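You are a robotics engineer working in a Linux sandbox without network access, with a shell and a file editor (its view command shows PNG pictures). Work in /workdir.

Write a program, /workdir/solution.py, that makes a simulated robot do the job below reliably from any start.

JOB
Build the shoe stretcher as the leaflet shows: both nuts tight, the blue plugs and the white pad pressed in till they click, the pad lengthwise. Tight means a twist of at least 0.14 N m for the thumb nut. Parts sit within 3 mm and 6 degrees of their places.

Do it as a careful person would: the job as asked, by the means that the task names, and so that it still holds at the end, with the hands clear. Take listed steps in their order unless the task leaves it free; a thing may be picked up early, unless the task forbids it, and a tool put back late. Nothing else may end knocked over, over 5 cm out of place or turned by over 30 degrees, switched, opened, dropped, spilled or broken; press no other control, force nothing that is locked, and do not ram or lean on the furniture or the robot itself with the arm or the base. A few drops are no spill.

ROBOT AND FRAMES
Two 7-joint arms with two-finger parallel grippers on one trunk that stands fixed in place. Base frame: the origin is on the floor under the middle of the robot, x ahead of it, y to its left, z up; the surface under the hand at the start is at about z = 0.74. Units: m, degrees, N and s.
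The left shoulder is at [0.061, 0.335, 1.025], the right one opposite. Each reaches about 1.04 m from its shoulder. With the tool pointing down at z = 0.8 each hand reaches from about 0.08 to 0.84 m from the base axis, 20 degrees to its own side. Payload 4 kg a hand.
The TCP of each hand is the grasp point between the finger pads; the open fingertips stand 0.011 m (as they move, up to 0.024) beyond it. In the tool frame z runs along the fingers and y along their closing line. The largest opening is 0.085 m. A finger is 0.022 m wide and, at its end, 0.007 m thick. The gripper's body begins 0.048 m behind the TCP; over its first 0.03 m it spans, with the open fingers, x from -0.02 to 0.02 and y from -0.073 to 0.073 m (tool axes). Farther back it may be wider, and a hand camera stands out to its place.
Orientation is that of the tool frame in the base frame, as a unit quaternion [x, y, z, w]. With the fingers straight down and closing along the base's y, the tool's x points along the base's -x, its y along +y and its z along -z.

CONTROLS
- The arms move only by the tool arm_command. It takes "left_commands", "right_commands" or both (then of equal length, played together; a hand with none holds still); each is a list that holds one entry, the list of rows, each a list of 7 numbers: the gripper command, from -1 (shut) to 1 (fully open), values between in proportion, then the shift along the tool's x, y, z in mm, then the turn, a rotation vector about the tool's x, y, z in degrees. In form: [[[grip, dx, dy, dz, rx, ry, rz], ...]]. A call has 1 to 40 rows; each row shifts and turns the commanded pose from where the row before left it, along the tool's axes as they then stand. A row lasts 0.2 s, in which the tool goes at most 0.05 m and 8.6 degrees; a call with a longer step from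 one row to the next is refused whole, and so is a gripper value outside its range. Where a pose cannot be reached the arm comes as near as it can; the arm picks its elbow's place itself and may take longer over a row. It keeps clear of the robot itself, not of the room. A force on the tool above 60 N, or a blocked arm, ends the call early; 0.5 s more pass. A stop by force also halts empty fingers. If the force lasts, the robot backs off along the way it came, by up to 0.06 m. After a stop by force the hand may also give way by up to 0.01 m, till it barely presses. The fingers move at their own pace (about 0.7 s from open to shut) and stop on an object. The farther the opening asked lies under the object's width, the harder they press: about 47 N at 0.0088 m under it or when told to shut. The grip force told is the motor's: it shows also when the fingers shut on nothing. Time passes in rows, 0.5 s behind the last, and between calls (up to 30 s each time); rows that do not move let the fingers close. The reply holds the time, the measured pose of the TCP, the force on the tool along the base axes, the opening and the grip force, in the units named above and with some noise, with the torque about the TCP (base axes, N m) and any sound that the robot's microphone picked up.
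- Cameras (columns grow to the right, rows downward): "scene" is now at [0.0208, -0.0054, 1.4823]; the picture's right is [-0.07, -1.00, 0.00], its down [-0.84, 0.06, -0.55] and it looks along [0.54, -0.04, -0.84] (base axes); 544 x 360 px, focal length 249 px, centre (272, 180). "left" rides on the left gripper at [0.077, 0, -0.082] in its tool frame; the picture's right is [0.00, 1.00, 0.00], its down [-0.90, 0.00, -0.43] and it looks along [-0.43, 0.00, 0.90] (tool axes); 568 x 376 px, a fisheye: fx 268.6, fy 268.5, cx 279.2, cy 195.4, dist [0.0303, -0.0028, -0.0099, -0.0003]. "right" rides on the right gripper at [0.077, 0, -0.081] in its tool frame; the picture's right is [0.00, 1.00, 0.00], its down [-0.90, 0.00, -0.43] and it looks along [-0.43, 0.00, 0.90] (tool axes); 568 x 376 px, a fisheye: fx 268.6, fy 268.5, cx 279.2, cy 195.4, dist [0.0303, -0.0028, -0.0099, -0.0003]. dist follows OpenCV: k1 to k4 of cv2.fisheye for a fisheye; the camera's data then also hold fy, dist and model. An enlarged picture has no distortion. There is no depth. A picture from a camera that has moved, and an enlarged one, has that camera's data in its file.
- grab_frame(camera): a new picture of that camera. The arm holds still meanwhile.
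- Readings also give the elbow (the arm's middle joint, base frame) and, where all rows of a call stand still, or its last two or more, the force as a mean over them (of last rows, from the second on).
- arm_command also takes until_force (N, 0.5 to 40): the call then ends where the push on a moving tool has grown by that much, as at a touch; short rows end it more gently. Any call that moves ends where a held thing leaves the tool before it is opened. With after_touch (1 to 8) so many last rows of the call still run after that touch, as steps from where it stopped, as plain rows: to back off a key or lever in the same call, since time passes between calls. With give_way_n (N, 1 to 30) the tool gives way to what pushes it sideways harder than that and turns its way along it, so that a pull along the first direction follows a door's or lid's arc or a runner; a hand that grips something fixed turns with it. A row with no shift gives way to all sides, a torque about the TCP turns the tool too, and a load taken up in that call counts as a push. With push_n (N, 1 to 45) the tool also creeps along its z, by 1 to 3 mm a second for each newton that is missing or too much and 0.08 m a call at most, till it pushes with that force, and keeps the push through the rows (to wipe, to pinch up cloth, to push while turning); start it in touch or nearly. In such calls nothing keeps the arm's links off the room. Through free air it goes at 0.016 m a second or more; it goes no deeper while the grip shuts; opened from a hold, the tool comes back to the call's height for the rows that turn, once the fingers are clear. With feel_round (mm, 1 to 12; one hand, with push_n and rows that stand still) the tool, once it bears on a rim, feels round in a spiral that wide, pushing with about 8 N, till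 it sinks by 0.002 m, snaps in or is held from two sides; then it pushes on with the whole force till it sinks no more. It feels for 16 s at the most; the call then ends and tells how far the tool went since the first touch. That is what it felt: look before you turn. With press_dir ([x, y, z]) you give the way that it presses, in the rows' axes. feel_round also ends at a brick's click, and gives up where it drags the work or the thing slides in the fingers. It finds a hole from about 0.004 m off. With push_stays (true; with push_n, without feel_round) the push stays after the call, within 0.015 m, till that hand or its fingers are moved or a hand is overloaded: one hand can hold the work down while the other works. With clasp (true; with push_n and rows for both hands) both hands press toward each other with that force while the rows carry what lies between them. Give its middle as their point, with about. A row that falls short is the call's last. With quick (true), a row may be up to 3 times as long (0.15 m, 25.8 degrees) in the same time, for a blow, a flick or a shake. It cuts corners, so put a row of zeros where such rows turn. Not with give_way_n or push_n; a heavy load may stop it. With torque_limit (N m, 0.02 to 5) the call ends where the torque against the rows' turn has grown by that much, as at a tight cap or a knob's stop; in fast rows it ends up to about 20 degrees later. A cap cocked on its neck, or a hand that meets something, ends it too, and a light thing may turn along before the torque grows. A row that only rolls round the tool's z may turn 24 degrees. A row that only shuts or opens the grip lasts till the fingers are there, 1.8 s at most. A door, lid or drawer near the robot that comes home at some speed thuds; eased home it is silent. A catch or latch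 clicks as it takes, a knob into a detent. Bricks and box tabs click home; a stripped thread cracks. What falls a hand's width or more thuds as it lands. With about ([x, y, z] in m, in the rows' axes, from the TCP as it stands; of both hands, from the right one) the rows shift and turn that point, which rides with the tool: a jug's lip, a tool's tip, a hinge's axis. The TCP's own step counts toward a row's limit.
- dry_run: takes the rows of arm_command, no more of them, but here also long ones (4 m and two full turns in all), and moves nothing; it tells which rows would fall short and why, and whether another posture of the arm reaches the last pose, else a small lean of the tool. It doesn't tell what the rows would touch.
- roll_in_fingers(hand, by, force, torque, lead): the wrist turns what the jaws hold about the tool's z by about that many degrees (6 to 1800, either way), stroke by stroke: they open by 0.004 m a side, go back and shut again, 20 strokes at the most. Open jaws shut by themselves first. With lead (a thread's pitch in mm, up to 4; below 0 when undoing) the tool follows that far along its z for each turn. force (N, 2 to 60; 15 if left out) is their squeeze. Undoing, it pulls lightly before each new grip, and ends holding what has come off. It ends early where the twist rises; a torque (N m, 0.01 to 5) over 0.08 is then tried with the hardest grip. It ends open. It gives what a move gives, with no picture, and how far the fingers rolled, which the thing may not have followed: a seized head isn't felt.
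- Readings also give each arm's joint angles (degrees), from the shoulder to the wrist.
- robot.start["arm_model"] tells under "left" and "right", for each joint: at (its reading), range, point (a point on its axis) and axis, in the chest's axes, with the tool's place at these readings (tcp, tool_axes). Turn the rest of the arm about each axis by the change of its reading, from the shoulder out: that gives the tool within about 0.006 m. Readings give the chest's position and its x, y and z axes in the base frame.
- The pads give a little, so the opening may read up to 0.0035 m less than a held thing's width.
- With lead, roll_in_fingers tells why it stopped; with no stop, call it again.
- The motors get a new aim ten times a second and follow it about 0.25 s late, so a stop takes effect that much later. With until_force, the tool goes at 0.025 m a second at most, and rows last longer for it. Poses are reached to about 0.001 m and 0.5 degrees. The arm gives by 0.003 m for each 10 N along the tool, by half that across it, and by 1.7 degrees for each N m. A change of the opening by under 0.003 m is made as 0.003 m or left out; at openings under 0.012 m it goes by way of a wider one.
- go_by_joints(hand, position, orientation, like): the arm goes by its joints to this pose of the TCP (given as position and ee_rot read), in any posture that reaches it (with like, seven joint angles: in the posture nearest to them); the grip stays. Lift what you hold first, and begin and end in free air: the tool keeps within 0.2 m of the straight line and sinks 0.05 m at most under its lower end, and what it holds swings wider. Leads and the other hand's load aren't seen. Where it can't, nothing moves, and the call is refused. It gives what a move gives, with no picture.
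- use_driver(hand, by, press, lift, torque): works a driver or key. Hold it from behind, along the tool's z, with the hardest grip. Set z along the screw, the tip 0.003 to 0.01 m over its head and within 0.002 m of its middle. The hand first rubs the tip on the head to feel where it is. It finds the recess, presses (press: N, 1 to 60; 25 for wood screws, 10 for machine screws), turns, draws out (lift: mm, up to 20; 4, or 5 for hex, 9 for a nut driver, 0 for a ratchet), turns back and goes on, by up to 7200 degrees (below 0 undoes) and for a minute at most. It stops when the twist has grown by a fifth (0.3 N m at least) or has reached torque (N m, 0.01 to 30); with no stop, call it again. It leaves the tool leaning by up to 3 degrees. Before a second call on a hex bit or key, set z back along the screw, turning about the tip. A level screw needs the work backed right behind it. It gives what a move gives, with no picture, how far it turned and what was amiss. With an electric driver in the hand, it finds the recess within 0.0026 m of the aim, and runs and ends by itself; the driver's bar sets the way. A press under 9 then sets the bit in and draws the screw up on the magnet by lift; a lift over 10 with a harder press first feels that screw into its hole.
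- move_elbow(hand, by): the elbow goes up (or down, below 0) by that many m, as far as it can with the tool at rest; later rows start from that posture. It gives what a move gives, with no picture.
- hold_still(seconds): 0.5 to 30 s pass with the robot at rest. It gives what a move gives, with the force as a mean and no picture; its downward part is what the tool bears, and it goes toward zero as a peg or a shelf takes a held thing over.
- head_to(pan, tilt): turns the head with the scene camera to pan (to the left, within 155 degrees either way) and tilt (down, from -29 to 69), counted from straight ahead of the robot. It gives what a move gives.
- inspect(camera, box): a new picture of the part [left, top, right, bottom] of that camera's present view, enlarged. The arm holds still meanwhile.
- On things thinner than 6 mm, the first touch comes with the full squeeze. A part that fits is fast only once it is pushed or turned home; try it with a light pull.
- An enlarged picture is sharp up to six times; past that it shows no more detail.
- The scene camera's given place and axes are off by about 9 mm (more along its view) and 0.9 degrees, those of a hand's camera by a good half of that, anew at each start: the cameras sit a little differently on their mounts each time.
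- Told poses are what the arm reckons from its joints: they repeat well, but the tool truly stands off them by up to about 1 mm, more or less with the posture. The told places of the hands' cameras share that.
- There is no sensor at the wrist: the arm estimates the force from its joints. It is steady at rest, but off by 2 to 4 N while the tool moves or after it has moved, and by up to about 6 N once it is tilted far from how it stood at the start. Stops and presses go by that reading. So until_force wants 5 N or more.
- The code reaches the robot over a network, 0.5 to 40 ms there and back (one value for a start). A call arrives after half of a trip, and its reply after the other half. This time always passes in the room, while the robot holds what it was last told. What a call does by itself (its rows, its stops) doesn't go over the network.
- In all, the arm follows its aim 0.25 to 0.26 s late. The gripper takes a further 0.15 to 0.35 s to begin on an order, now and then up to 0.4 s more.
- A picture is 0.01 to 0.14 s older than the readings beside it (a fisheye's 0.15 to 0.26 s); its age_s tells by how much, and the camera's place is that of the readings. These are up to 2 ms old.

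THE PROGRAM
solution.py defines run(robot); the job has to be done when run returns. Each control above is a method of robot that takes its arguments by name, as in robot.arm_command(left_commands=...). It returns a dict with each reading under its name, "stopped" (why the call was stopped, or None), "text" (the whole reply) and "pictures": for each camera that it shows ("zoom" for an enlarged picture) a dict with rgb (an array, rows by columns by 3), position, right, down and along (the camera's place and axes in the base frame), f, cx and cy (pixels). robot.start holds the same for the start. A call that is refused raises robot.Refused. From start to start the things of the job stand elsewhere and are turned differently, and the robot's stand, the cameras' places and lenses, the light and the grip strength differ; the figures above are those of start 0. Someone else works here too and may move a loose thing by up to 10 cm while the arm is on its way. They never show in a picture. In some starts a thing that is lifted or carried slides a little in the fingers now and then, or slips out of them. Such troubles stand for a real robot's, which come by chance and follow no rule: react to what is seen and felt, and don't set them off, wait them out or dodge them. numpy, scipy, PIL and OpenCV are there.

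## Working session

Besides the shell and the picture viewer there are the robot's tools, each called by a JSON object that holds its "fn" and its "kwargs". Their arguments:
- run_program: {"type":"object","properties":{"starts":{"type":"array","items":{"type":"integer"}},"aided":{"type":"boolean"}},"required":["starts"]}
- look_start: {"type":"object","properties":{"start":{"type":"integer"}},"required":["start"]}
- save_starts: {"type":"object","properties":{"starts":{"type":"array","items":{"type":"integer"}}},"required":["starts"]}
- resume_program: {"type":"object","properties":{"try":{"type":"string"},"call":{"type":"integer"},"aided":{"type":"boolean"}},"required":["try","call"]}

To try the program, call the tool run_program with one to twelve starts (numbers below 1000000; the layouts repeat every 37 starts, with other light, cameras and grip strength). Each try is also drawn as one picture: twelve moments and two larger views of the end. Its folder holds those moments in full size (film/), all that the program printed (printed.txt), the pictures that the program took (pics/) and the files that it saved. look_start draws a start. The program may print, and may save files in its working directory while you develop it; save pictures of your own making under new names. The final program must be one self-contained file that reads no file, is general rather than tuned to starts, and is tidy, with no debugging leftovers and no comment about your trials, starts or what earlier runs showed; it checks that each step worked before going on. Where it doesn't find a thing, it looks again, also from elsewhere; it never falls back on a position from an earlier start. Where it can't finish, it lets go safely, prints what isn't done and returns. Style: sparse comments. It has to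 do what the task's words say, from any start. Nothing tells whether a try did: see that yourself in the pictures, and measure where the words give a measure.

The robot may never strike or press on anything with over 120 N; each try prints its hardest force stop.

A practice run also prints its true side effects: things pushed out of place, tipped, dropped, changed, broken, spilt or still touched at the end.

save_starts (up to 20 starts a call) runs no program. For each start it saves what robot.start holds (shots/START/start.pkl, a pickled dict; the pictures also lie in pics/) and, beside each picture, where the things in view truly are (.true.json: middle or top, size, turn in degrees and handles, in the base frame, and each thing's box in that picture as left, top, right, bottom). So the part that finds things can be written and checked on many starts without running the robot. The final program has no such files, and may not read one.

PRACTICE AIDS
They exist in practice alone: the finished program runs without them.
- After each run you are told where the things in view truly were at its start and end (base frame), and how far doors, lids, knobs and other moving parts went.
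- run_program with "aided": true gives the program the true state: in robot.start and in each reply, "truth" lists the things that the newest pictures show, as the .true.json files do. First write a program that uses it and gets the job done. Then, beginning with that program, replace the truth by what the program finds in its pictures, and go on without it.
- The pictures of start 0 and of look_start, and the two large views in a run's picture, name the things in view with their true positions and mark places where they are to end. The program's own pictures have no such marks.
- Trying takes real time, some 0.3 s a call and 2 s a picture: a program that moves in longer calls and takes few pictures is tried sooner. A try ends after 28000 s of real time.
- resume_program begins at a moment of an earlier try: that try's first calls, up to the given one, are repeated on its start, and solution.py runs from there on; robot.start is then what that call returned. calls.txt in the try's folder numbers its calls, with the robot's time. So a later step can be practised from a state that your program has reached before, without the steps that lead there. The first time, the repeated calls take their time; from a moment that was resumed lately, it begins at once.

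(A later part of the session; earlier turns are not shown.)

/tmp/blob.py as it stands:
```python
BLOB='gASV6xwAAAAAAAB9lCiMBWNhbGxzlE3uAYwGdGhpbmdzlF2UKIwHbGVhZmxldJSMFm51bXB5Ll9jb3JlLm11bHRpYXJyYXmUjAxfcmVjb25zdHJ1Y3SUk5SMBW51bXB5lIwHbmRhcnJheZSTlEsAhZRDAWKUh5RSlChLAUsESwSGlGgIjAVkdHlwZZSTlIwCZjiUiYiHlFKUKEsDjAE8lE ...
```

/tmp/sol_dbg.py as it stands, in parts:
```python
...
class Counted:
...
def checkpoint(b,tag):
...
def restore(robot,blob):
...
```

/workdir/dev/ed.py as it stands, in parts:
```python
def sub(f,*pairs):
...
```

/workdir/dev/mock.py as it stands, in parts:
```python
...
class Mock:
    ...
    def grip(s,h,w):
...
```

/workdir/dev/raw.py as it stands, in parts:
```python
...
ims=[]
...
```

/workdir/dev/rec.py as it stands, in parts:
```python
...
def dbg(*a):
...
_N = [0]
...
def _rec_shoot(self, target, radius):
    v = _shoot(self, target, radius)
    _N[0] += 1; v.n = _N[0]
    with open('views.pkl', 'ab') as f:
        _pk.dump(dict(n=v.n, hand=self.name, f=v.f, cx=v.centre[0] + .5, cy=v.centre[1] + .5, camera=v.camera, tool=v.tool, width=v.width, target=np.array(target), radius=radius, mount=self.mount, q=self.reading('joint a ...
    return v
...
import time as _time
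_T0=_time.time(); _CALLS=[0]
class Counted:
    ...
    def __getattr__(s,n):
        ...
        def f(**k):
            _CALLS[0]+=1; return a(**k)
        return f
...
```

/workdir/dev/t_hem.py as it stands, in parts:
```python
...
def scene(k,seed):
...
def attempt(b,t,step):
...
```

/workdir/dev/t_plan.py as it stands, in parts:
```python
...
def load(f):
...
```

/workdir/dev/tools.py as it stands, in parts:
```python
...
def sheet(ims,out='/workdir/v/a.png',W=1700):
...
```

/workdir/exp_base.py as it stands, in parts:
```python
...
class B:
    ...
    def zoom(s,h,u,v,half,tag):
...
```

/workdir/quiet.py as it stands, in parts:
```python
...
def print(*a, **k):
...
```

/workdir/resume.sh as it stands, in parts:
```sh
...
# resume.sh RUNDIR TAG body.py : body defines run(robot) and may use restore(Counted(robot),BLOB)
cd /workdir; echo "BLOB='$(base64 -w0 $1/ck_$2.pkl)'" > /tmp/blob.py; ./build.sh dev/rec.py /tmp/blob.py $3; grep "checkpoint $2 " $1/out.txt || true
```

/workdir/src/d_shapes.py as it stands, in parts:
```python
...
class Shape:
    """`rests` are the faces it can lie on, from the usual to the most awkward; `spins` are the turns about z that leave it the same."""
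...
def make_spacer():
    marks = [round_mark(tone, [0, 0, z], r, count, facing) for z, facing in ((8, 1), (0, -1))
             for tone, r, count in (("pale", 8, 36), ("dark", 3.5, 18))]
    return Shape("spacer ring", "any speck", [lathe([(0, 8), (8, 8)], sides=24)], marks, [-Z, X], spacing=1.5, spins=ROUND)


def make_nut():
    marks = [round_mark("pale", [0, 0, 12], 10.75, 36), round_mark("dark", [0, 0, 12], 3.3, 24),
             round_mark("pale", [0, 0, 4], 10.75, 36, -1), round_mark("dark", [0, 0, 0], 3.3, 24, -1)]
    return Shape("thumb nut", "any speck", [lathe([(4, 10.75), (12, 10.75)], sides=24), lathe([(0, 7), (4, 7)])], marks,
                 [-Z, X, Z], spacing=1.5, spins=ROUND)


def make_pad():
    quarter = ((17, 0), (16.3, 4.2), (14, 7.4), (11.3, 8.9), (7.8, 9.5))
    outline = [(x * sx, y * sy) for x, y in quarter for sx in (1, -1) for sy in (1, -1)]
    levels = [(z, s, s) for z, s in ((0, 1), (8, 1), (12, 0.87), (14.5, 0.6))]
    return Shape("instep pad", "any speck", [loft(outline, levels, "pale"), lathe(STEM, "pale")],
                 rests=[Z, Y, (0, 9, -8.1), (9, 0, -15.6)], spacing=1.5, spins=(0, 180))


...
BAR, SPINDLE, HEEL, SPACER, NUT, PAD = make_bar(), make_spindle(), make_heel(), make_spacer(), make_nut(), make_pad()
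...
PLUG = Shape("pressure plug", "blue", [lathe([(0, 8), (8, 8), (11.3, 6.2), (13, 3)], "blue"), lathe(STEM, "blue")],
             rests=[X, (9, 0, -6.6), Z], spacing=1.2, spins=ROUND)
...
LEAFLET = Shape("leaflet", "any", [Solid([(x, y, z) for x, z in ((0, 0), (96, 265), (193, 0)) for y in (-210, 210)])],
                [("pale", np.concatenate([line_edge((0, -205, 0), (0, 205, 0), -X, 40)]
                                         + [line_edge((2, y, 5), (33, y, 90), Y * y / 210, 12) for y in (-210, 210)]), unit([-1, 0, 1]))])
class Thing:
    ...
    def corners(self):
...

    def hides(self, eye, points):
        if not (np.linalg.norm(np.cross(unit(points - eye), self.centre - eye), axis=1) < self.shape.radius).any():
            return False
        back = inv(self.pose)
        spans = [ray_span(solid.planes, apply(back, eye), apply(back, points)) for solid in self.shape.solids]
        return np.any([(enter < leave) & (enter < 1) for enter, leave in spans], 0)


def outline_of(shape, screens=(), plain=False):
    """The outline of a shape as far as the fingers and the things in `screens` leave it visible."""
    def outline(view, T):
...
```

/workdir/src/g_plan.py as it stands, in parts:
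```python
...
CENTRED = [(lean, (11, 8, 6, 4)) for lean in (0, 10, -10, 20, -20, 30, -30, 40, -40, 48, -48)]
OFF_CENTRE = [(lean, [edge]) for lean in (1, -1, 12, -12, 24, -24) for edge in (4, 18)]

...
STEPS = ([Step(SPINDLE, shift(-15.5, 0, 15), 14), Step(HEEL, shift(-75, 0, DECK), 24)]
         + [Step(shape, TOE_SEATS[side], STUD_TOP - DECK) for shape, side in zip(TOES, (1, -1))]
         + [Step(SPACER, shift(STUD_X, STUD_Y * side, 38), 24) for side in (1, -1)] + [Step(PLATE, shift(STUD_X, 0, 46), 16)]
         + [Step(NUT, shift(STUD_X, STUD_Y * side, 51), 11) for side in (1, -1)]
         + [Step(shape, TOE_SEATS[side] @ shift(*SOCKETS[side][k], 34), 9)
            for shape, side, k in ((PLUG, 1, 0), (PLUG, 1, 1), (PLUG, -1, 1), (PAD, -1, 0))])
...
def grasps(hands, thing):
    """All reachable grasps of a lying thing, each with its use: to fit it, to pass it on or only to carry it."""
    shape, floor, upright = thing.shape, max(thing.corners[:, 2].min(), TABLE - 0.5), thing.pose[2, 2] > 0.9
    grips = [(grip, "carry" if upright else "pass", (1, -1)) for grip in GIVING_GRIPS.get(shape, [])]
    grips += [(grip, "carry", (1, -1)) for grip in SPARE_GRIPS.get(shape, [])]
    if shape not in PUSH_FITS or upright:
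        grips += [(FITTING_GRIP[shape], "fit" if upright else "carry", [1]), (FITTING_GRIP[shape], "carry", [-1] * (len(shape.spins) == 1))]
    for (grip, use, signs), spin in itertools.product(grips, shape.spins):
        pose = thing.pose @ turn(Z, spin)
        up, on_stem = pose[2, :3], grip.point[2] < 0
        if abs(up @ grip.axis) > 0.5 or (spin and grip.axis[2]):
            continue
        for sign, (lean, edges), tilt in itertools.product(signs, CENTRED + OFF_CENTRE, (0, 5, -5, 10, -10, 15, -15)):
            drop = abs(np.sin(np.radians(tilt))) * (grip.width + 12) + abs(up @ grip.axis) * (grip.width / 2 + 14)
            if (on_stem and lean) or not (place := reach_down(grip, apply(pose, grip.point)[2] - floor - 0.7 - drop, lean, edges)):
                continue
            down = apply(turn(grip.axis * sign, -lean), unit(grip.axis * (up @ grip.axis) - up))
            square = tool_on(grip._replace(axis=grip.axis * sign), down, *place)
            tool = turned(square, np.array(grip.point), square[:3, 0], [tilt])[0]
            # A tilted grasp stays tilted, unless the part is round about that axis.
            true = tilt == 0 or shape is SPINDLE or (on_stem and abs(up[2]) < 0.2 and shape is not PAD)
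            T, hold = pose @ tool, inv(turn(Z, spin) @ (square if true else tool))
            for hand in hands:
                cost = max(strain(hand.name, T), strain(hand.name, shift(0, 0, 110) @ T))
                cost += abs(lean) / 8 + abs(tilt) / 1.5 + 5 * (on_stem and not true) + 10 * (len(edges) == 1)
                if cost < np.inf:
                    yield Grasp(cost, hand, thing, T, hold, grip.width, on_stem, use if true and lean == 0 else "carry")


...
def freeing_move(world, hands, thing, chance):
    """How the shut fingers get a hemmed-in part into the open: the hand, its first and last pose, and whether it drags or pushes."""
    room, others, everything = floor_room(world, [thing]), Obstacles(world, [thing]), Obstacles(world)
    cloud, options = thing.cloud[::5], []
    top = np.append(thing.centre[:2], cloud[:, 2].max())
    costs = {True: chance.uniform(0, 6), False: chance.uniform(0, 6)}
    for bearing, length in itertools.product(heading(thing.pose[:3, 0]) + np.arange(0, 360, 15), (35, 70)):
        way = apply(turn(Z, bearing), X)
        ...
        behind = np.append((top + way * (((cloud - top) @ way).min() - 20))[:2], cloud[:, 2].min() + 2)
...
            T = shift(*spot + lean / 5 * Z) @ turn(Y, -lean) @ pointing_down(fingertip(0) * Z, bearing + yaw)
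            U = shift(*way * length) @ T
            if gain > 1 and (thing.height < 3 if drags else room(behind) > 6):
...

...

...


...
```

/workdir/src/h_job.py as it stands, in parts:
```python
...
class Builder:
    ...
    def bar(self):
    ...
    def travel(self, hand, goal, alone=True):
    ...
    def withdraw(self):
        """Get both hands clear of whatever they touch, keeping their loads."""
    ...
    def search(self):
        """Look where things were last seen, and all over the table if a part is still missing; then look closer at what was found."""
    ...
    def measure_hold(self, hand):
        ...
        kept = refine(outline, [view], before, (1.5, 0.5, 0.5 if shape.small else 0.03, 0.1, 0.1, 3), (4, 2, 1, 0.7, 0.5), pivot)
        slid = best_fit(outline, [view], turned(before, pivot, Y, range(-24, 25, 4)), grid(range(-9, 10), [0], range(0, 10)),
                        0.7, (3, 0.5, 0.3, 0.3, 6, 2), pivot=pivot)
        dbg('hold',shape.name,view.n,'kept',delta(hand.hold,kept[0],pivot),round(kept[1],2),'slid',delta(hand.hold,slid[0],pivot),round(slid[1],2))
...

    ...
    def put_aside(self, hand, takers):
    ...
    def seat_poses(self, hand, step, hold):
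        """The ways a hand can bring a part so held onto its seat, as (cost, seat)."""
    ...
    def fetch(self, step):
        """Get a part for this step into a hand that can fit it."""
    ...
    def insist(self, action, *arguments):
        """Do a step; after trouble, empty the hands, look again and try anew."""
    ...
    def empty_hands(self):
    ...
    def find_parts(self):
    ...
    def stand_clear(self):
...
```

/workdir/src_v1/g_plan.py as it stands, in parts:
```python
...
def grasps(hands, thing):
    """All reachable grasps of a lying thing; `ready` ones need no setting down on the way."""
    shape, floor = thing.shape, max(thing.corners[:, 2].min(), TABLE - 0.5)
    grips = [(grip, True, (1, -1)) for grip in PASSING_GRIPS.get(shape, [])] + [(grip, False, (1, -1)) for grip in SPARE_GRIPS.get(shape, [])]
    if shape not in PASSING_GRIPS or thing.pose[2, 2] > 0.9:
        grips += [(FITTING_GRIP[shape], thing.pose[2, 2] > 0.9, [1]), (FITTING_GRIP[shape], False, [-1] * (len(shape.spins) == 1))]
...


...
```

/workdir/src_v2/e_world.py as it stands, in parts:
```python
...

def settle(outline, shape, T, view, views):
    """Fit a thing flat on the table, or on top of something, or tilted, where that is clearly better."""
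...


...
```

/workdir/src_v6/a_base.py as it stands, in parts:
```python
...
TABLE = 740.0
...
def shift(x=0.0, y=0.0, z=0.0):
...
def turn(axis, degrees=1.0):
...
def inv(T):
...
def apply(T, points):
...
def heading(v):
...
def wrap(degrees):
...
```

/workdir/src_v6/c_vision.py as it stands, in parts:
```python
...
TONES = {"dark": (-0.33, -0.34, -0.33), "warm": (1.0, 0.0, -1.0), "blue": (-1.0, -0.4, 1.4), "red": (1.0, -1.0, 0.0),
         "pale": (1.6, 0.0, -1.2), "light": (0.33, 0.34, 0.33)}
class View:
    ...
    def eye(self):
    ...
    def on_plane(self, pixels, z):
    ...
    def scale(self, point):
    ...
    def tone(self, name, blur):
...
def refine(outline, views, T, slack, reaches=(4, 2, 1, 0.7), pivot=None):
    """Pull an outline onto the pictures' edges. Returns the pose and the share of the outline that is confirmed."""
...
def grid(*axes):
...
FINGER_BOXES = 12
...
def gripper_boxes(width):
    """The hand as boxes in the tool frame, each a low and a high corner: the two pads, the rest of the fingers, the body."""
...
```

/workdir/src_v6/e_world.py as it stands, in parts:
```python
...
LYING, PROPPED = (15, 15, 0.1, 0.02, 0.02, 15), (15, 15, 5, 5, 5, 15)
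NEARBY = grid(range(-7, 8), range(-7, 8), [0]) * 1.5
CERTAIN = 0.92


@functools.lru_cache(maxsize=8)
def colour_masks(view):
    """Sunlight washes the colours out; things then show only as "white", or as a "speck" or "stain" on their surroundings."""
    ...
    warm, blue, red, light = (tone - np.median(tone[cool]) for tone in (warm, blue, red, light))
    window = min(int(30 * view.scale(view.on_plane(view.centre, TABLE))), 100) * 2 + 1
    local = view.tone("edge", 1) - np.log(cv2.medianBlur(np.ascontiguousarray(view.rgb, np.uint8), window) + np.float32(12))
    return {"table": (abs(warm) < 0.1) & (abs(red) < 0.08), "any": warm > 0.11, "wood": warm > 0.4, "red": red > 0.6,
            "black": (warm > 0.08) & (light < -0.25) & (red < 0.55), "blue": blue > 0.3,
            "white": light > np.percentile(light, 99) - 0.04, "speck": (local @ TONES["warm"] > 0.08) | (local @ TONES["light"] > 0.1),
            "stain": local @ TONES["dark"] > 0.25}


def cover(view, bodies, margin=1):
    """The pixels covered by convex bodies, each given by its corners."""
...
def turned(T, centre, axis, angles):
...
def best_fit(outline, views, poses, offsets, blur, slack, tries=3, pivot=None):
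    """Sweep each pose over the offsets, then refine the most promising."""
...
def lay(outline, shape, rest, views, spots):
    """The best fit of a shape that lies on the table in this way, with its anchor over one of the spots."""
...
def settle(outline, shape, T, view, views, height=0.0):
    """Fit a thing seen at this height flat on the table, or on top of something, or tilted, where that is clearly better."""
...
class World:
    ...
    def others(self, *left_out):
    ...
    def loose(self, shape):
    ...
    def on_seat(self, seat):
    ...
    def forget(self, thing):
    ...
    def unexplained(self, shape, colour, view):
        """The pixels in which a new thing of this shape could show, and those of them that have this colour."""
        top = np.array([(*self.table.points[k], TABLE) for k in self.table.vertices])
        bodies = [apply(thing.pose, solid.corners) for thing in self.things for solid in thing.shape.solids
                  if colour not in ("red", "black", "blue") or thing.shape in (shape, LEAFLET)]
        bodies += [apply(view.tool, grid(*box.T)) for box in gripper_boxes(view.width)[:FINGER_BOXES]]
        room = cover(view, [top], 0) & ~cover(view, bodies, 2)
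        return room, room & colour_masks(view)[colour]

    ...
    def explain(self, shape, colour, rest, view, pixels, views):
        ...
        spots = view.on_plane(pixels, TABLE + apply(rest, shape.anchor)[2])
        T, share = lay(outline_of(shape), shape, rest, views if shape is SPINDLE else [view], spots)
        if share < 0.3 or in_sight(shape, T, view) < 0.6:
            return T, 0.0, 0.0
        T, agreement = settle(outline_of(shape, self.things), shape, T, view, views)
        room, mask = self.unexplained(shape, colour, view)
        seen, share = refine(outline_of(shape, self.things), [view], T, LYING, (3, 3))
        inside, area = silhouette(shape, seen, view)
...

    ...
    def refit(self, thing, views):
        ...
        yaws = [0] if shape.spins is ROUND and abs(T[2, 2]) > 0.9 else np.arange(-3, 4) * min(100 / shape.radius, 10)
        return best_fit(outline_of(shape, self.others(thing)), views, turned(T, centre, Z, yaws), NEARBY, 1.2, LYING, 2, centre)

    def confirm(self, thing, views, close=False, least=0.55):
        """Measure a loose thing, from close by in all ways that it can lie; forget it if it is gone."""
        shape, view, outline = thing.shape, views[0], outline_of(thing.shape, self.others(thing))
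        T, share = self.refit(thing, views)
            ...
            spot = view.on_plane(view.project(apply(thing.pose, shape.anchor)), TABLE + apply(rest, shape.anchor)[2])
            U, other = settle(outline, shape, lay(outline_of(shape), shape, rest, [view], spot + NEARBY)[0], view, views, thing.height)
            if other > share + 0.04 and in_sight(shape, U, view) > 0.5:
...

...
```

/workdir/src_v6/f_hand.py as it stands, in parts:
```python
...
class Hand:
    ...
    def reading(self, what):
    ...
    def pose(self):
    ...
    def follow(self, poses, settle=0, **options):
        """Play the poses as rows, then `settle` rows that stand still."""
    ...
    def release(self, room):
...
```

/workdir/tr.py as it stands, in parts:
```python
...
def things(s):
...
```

View /workdir/v/b.png

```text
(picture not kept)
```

```bash
cd /workdir && python3 - <<'E'
exec(open('dev/ed.py').read())
sub('g_plan.py','''        for hand, yaw, lean, drags in itertools.product(hands, range(0, 360, 90), (0, 20, 35), costs):
            T = shift(*(top if drags else behind) + lean / 5 * Z) @ turn(Y, -lean)''','''        spots = (behind, False), (top, True), (top + 7 * way, True)
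        for hand, yaw, lean, (spot, drags) in itertools.product(hands, range(0, 360, 90), (0, 20, 35), spots):
            T = shift(*spot + lean / 5 * Z) @ turn(Y, -lean)''')
E
cat > /tmp/t.py <<'E'
__name__='x'; exec(open('/workdir/dev/t_hem.py').read())
for s in (3,11,21): b,t=scene(4,s); print(attempt(b,t,STEPS[4]))
b=load('runs/052_start29/ck_t409.pkl'); print(attempt(b,b.world.loose(PLUG)[0],STEPS[11]))
E
python3 /tmp/t.py
grep inspect runs/051_start30/calls.txt | sed -n '66,72p'; echo; grep inspect runs/051_start28/calls.txt | sed -n '126,130p;136,139p'
cat > dev/x_refind.py <<'E'
def run(robot):
    """resume in a try of another build: the checkpoint gives the mounts and a rough world"""
    b=restore(Counted(robot),BLOB); k0=len(b.world.work)-1
    for h in b.hands: h.opening=h.width
    b.withdraw()
    for t in b.world.loose(STEPS[k0].shape): b.world.things.remove(t)
    b.world.last_seen=[apply(b.bar.pose,STEPS[k0].seat[:3,3]*[1,1,0])]
    b.search()
    for k in range(k0,k0+1):
        checkpoint(b,k); b.insist(b.fit,STEPS[k])
    b.stand_clear()
TRIES=7
E
./resume.sh runs/052_start30 6 dev/x_refind.py
```

```text
drag+ok
FAIL
drag+ok
ok
260 587.1 s inspect
269 603.9 s inspect
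271 606.2 s inspect
273 626.3 s inspect
277 633.6 s inspect
279 636.0 s inspect
281 658.8 s inspect

682 1880.8 s inspect
683 1880.9 s inspect
697 1906.4 s inspect
702 1919.0 s inspect
704 1921.7 s inspect
716 1987.3 s inspect
726 2028.8 s inspect
728 2031.4 s inspect
733 2056.8 s inspect
2108 solution.py
== checkpoint 6 call 304 578s
```

{"fn": "resume_program", "kwargs": {"try": "051_start30", "call": 271}}

```text
start 30: the program ran to its end; ended at 812 s after 83 calls; force stops 0; side effects: none; picture: runs/053_start30/film.png
truly, at the start (base frame, m): stretcher bar middle [0.394, 0.128, 0.771], turned -162.0 degrees; stretcher spindle middle [0.616, 0.1, 0.76], turned -90.0 degrees; left toe half middle [0.689, -0.173, 0.757], turned -79.0 degrees; right toe half middle [0.581, -0.191, 0.757], turned -60.0 degrees; heel block middle [0.795, 0.36, 0.763], turned -97.0 degrees; link plate middle [0.677, 0.258, 0.742], turned -2.0 degrees; spacer ring middle [0.606, 0.474, 0.744], turned -140.0 degrees; spacer ring middle [0.463, 0.379, 0.744], turned 175.0 degrees; thumb nut middle [0.459, 0.327, 0.746], turned 37.0 degrees; thumb nut middle [0.577, 0.595, 0.746], turned -18.0 degrees; pressure plug middle [0.749, -0.328, 0.748], turned -110.0 degrees; pressure plug middle [0.667, -0.454, 0.748], turned 141.0 degrees; pressure plug middle [0.568, -0.444, 0.748], turned -77.0 degrees; instep pad middle [0.409, -0.218, 0.752], turned 90.0 degrees
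truly, at the end (base frame, m): stretcher bar middle [0.388, 0.073, 0.771], turned -89.0 degrees; stretcher spindle middle [0.388, 0.087, 0.755], turned -89.0 degrees; left toe half middle [0.419, -0.057, 0.761], turned -87.0 degrees; right toe half middle [0.362, -0.059, 0.761], turned -90.0 degrees; heel block middle [0.386, 0.15, 0.767], turned -89.0 degrees; link plate middle [0.388, 0.008, 0.788], turned -90.0 degrees; spacer ring middle [0.413, 0.008, 0.782], turned 81.0 degrees; spacer ring middle [0.365, 0.008, 0.782], turned 25.0 degrees; thumb nut middle [0.459, 0.327, 0.746], turned 37.0 degrees; thumb nut middle [0.577, 0.595, 0.746], turned -18.0 degrees; pressure plug middle [0.749, -0.328, 0.748], turned -110.0 degrees; pressure plug middle [0.667, -0.454, 0.748], turned 141.0 degrees; pressure plug middle [0.568, -0.444, 0.748], turned -77.0 degrees; instep pad middle [0.409, -0.218, 0.752], turned 90.0 degrees
```

```bash
cd /workdir && grep -E 'plate|TROUBLE|pick|searched' runs/053_start30/out.txt | cut -c1-170; python3 dev/raw.py runs/053_start30 1 18
```

```text
confirm link plate [3, 4] [0.3, 0.5, -0.1, -0.0, -0.0, 0.1] 0.92
searched; missing []
!! TROUBLE 1 no grasp reaches the link plate 312
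confirm link plate [7, 8] [0.3, -0.5, -0.1, 0.0, -0.0, 0.9] 0.99
searched; missing []
pick-drag left [423.05  79.33 769.  ] [72.1, 3.1, -0.3, -0.2, -0.2, -0.3] None
!! TROUBLE 2 no grasp reaches the link plate 326
confirm link plate [11, 12] [0.3, 0.1, -0.1, -0.0, 0.0, -0.0] 0.98
searched; missing []
confirm link plate [13, 14] [3.1, -1.7, -0.0, -0.0, 0.0, 0.1] 0.91
pick right link plate [496.57  81.2  742.39] lean 0.0 fit 14 [0.5, -0.5, -0.4, 0.0, -0.2, 0.2] None
hold link plate 15 kept [-0.2, -0.5, 0.2, 0.0, 0.0, 0.8] 0.69 slid [-2.3, -0.1, 6.0, -0.0, 1.2, -0.3] 0.95
pressed link plate -0.4 False [-0.1 -0.6  5.4]
18
```

View /workdir/v/a.png

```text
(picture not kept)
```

```bash
cd /workdir; python3 - <<'E'
exec(open('dev/ed.py').read())
sub('h_job.py','''        slid = best_fit(outline, [view], turned(before, pivot, Y, range(-24, 25, 4)), grid(range(-9, 10), [0], range(0, 10)),
''','''        depths = np.arange(np.clip(pivot[2] + 4 - apply(before, shape.corners)[:, 2].min(), 1, 10))
        slid = best_fit(outline, [view], turned(before, pivot, Y, range(-24, 25, 4)), grid(range(-9, 10), [0], depths),
''')
sub('g_plan.py','''        spots = (behind, False), (top, True), (top + 7 * way, True)
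''','''        spots = [(behind + np.cross(Z, way) * aside, False) for aside in (0, 8, -8)] + [(top + way * ahead, True) for ahead in (0, 7)]
''')
E
cat > /tmp/tm.py <<'E'
exec(open('/workdir/dev/tools.py').read())
def raw(d,k):
    fs=sorted(glob.glob(f'/workdir/runs/{d}/pics/*zoom.png'),key=lambda f:int(os.path.basename(f).split('_')[0])); return cv2.imread(fs[k-1 if k>0 else k])[...,::-1].copy()
ims=[]
for d,k in [('051_start28',137),('051_start28',134),('053_start30',10)]+[(r,-1) for r in ('048_start12','048_start17','048_start53','046_start55','046_start78','046_start82','046_start3','048_start14','046_start9')]:
    rgb=raw(d,k); v=View(dict(rgb=rgb,f=1,cx=0,cy=0),np.eye(4),np.eye(4),0)
    warm,red,light=(v.tone(n,1) for n in ('warm','red','light')); cool=warm<np.percentile(warm,20)
    warm,red,light=(t-np.median(t[cool]) for t in (warm,red,light))
    m=rgb//3; m[(warm>.11)&(warm<.62)&(light>-.1)]=255; m[(warm-2.8*red>.15)&(warm>.4)]=(255,0,0)
    ims+=[cv2.resize(np.hstack([rgb,m]),(540,270),interpolation=cv2.INTER_AREA)]
sheet(ims)
E
python3 /tmp/tm.py
```

```text
(no output)
```

View /workdir/v/a.png

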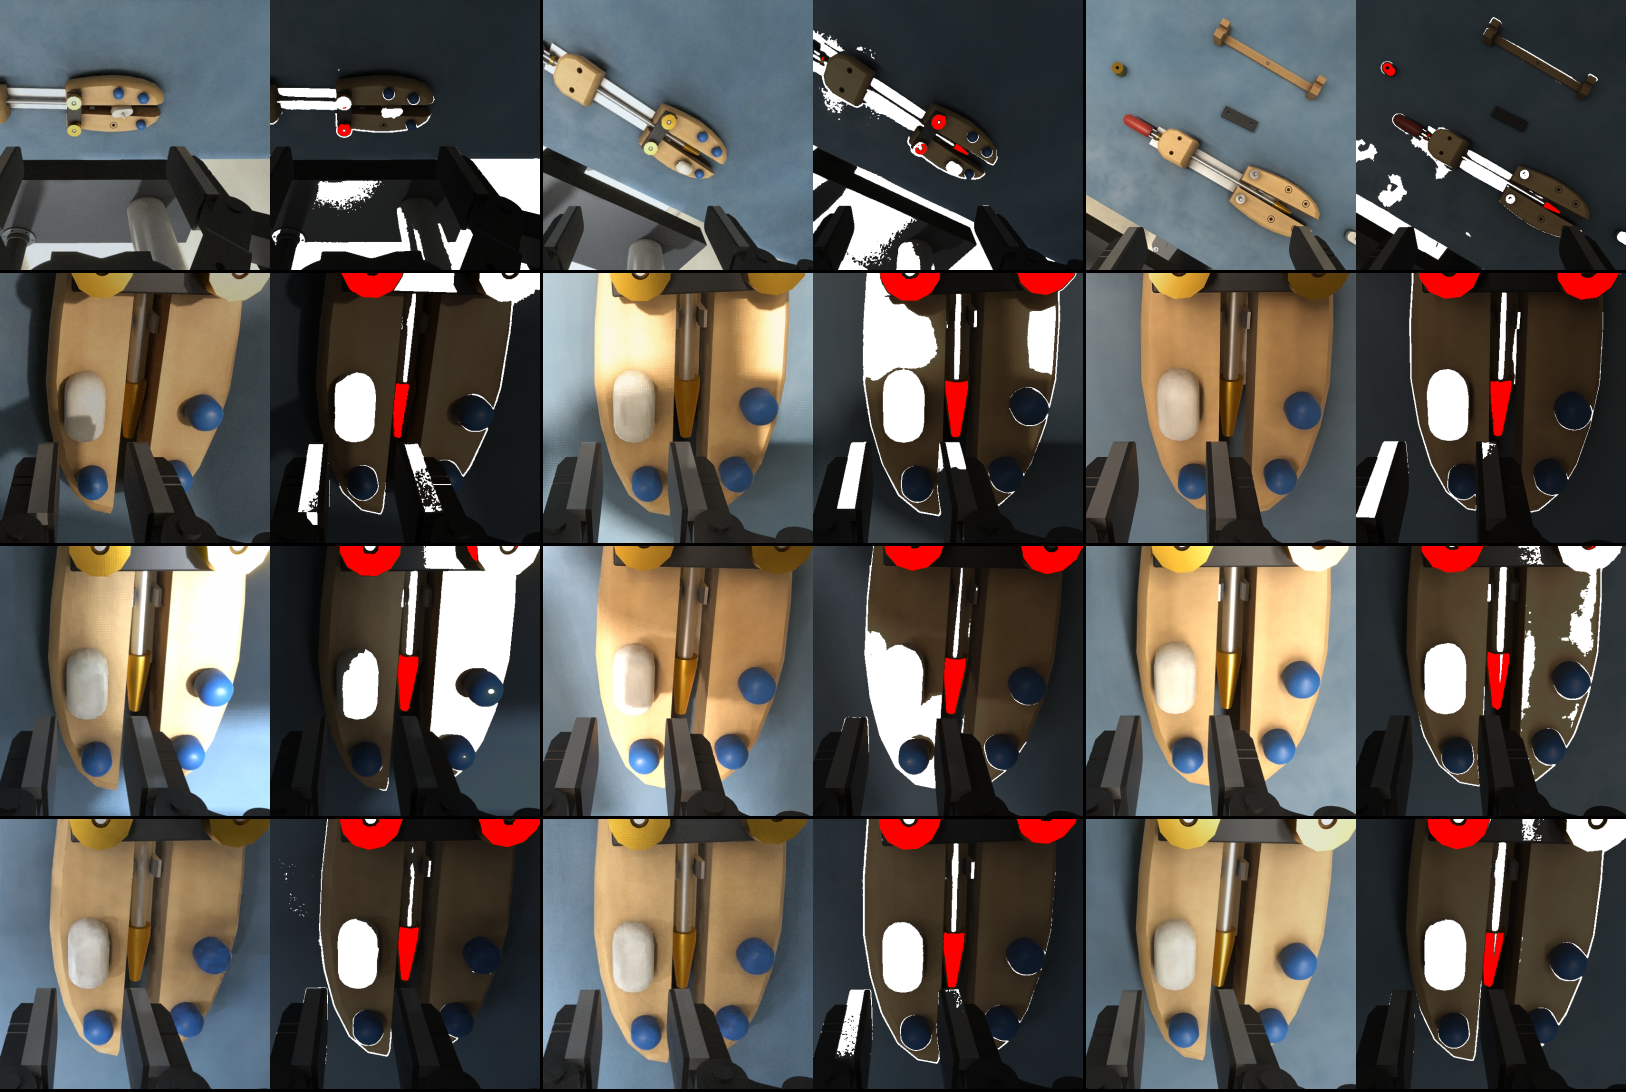

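```bash
cd /workdir && python3 - <<'E'
exec(open('dev/ed.py').read())
sub('g_plan.py','''OFF_CENTRE = [(lean, [edge]) for lean in (1, -1, 12, -12, 24, -24) for edge in (4, 18)]''','''OFF_CENTRE = [(lean, [edge]) for lean in (1, -1, 12, -12, 24, -24) for edge in (4, 18 if abs(lean) > 1 else 8)]''',
'''abs(up @ grip.axis) * (grip.width / 2 + 14)
''','''abs(up @ grip.axis) * (grip.width / 2 + 14)
            drop += 2 * (raised and len(edges) == 1)
''',
'''    shape, floor, upright = thing.shape, max(thing.corners[:, 2].min(), TABLE - 0.5), thing.pose[2, 2] > 0.9
''','''    shape, floor = thing.shape, max(thing.corners[:, 2].min(), TABLE - 0.5)
    upright, raised = thing.pose[2, 2] > 0.9, thing.height > 3
''')
sub('d_shapes.py','Shape("spacer ring", "any speck"','Shape("spacer ring", "any speck grey"','Shape("thumb nut", "any speck"','Shape("thumb nut", "any speck brass"','Shape("instep pad", "any speck"','Shape("instep pad", "any speck grey"')
sub('e_world.py','''CERTAIN = 0.92
''','''CERTAIN = 0.92

# Colours by which a small part shows on top of a large one.
ON_TOP = "grey", "brass"
''','''    window = min(int(30 * view.scale(view.on_plane(view.centre, TABLE))), 100) * 2 + 1
''','''    window = min(int(30 * view.scale(view.on_plane(view.centre, TABLE))), 100) * 2 + 1
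    grey = ndimage.binary_fill_holes(ndimage.binary_opening((warm > 0.11) & (warm < 0.62) & (light > -0.1))).astype(np.uint8)
    grey = cv2.morphologyEx(grey, cv2.MORPH_OPEN, cv2.getStructuringElement(cv2.MORPH_ELLIPSE, (window // 5 | 1,) * 2))
''','''            "stain": local @ TONES["dark"] > 0.25}''','''            "stain": local @ TONES["dark"] > 0.25, "grey": grey > 0, "brass": (warm > 0.4) & (warm - 2.8 * red > 0.15)}''',
'''        top = np.array([(*self.table.points[k], TABLE) for k in self.table.vertices])
        bodies = [apply(thing.pose, solid.corners) for thing in self.things for solid in thing.shape.solids
                  if colour not in ("red", "black", "blue") or thing.shape in (shape, LEAFLET)]
        bodies += [apply(view.tool, grid(*box.T)) for box in gripper_boxes(view.width)[:FINGER_BOXES]]
        room = cover(view, [top], 0) & ~cover(view, bodies, 2)
''','''        ground = [np.array([(*self.table.points[k], TABLE) for k in self.table.vertices])]
        known = [thing for thing in self.things if colour not in ("red", "black", "blue") or thing.shape in (shape, LEAFLET)]
        if colour in ON_TOP:
            known = [thing for thing in known if thing.shape in (SPACER, NUT, PAD, LEAFLET) or (thing.shape, colour) == (SPINDLE, "brass")]
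            ground = [np.concatenate(thing.corners + grid((-15, 15), (-15, 15), [0])[:, None]) for thing in self.others(*known)]
        bodies = [apply(thing.pose, solid.corners) for thing in known for solid in thing.shape.solids]
        bodies += [apply(view.tool, grid(*box.T)) for box in gripper_boxes(view.width)[:FINGER_BOXES]]
        room = cover(view, ground, 0) & ~cover(view, bodies, 2)
''',
'''        T, share = lay(outline_of(shape), shape, rest, views if shape is SPINDLE else [view], spots)
''','''        outline = outline_of(shape, self.things, colour in ON_TOP)
        T, share = lay(outline_of(shape, (), colour in ON_TOP), shape, rest, views if shape is SPINDLE else [view], spots)
''','settle(outline_of(shape, self.things), shape, T, view, views)','settle(outline, shape, T, view, views)',
'refine(outline_of(shape, self.things), [view], T, LYING, (3, 3))','refine(outline, [view], T, LYING, (3, 3))',
'''        return best_fit(outline_of(shape, self.others(thing)), views, turned(T, centre, Z, yaws), NEARBY, 1.2, LYING, 2, centre)''',
'''        return best_fit(thing.outline(self.others(thing)), views, turned(T, centre, Z, yaws), NEARBY, 1.2, LYING, 2, centre)''',
'views[0], outline_of(thing.shape, self.others(thing))','views[0], thing.outline(self.others(thing))',
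'lay(outline_of(shape), shape, rest, [view], spot + NEARBY)','lay(thing.outline(), shape, rest, [view], spot + NEARBY)')
sub('d_shapes.py','''    def hides(self, eye, points):''','''    def outline(self, screens=()):
        return outline_of(self.shape, screens, self.shape in (SPACER, NUT, PAD) and self.height > 3)

    def hides(self, eye, points):''')
sub('dev/rec.py',"q=self.reading('joint angles')), f)","q=self.reading('joint angles'), truth=_TRUTH[0]), f)",
"            _CALLS[0]+=1; return a(**k)","            _CALLS[0]+=1; r=a(**k); _TRUTH[0]=r.get('truth'); return r","_T0=_time.time();","_TRUTH=[None]; _T0=_time.time();")
E
cat > dev/x_drop.py <<'E'
def truth_of(b,hand,shape):
    r=b.robot.grab_frame(camera=hand.name); out=[]
    tr=r.get('truth') or []
    for o in (tr.get('things',[]) if isinstance(tr,dict) else tr):
        if o['name']==shape.name:
            p=apply(inv(b.bar.pose),np.array(o['centre'])*1000)
            if abs(p[1])<150: out.append((p.round().astype(int).tolist(),o.get('tilt'),round(wrap(o['yaw']-heading(b.bar.pose[:3,0])))))
    return out
def drop(b,step,rng):
    if b.world.on_seat(step.seat): return
    hand=b.fetch(step); thing=hand.load
    _,seat=min(b.seat_poses(hand,step,hand.hold),key=lambda o:o[0],default=(0,step.seat))
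    r=30 if step.shape.small else 20
    T=shift(0,0,max(step.entry+28,80-step.seat[2,3]))@b.bar.pose@shift(*rng.uniform(-r,r,2)*[1.4,1])@seat@turn(Z,rng.uniform(-15,15))@inv(hand.hold)
    b.travel(hand,T); hand.release(14); hand.follow([],6)
    dbg('## DROP',step.shape.name,'call',_CALLS[0],'view',_N[0],truth_of(b,hand,step.shape)); b.world.forget(thing); checkpoint(b,f'td{_CALLS[0]}')
def again(b,*a):
    if b.attempt==1: b.empty_hands(); b.find_parts()
    return a[0](*a[1:])
def recover(b,step):
    b.put_aside(b.fetch(step),b.hands)
def run(robot):
    b=Builder(Counted(robot)); rng=np.random.default_rng(int(abs(robot.start['left_position'][1])*1e4))
    b.insist(b.find_parts); b.insist(b.place_bar)
    for k,n,fit in PLAN:
        step=STEPS[k]; checkpoint(b,k)
        try:
            for _ in range(n): b.insist(again,b,drop,b,step,rng)
            b.insist(again,b,b.fit,step) if fit else b.insist(again,b,recover,b,step)
        except (Trouble,robot.Refused) as e:
            dbg('## FAILED',e); print('failed',k,e)
            if fit: break
    b.stand_clear()
TRIES=7
PLAN=[(0,0,1),(1,0,1),(2,0,1),(3,0,1),(6,2,0),(4,2,0),(7,2,0),(9,2,0),(12,2,0)]
E
python3 dev/t_world.py runs/048_start{12,17,53} runs/046_start{55,78} | cut -c1-250; ./resume.sh runs/052_start28 12 dev/x_refind.py
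```

```text
12 1+15s [ 218. -747.] [1063.  644.] [961.  25. 872.] MISSING [] [] low [('toe', 0.74)] 36
17 1+71s [  64. -646.] [1061.  745.] [877.   1. 872.] MISSING ['instep pad'] [('spacer ring', [0.0, -4.0, -0.0]), ('pressure plug', [-0.0, -1.0, 4.0])] low [('bar', 0.51), ('toe', 0.58), ('pad', 0.54), ('bar', 0.51)] 217
53 1+11s [ 320. -696.] [1061.  699.] [1065.  -57.  872.] MISSING [] [] low [('nut', 0.69)] 33
55 1+59s [ 222. -696.] [1063.  693.] [1002.  -63.  873.] MISSING [] [] low [('bar', 0.62), ('toe', 0.74), ('toe', 0.69), ('nut', 0.49), ('nut', 0.62), ('nut', 0.63), ('nut', 0.65), ('bar', 0.62), ('nut', 0.49), ('nut', 0.46), ('nut', 0.62), ('nut', 0
78 1+37s [ 220. -699.] [1063.  697.] [ 958. -114.  872.] MISSING [] [] low [('toe', 0.71), ('toe', 0.7), ('toe', 0.61), ('toe', 0.67), ('toe', 0.71), ('nut', 0.59), ('nut', 0.55), ('nut', 0.67), ('nut', 0.69), ('plug', 0.74), ('toe', 0.71), ('toe', 0
2123 solution.py
== checkpoint 12 call 473 1554s
```

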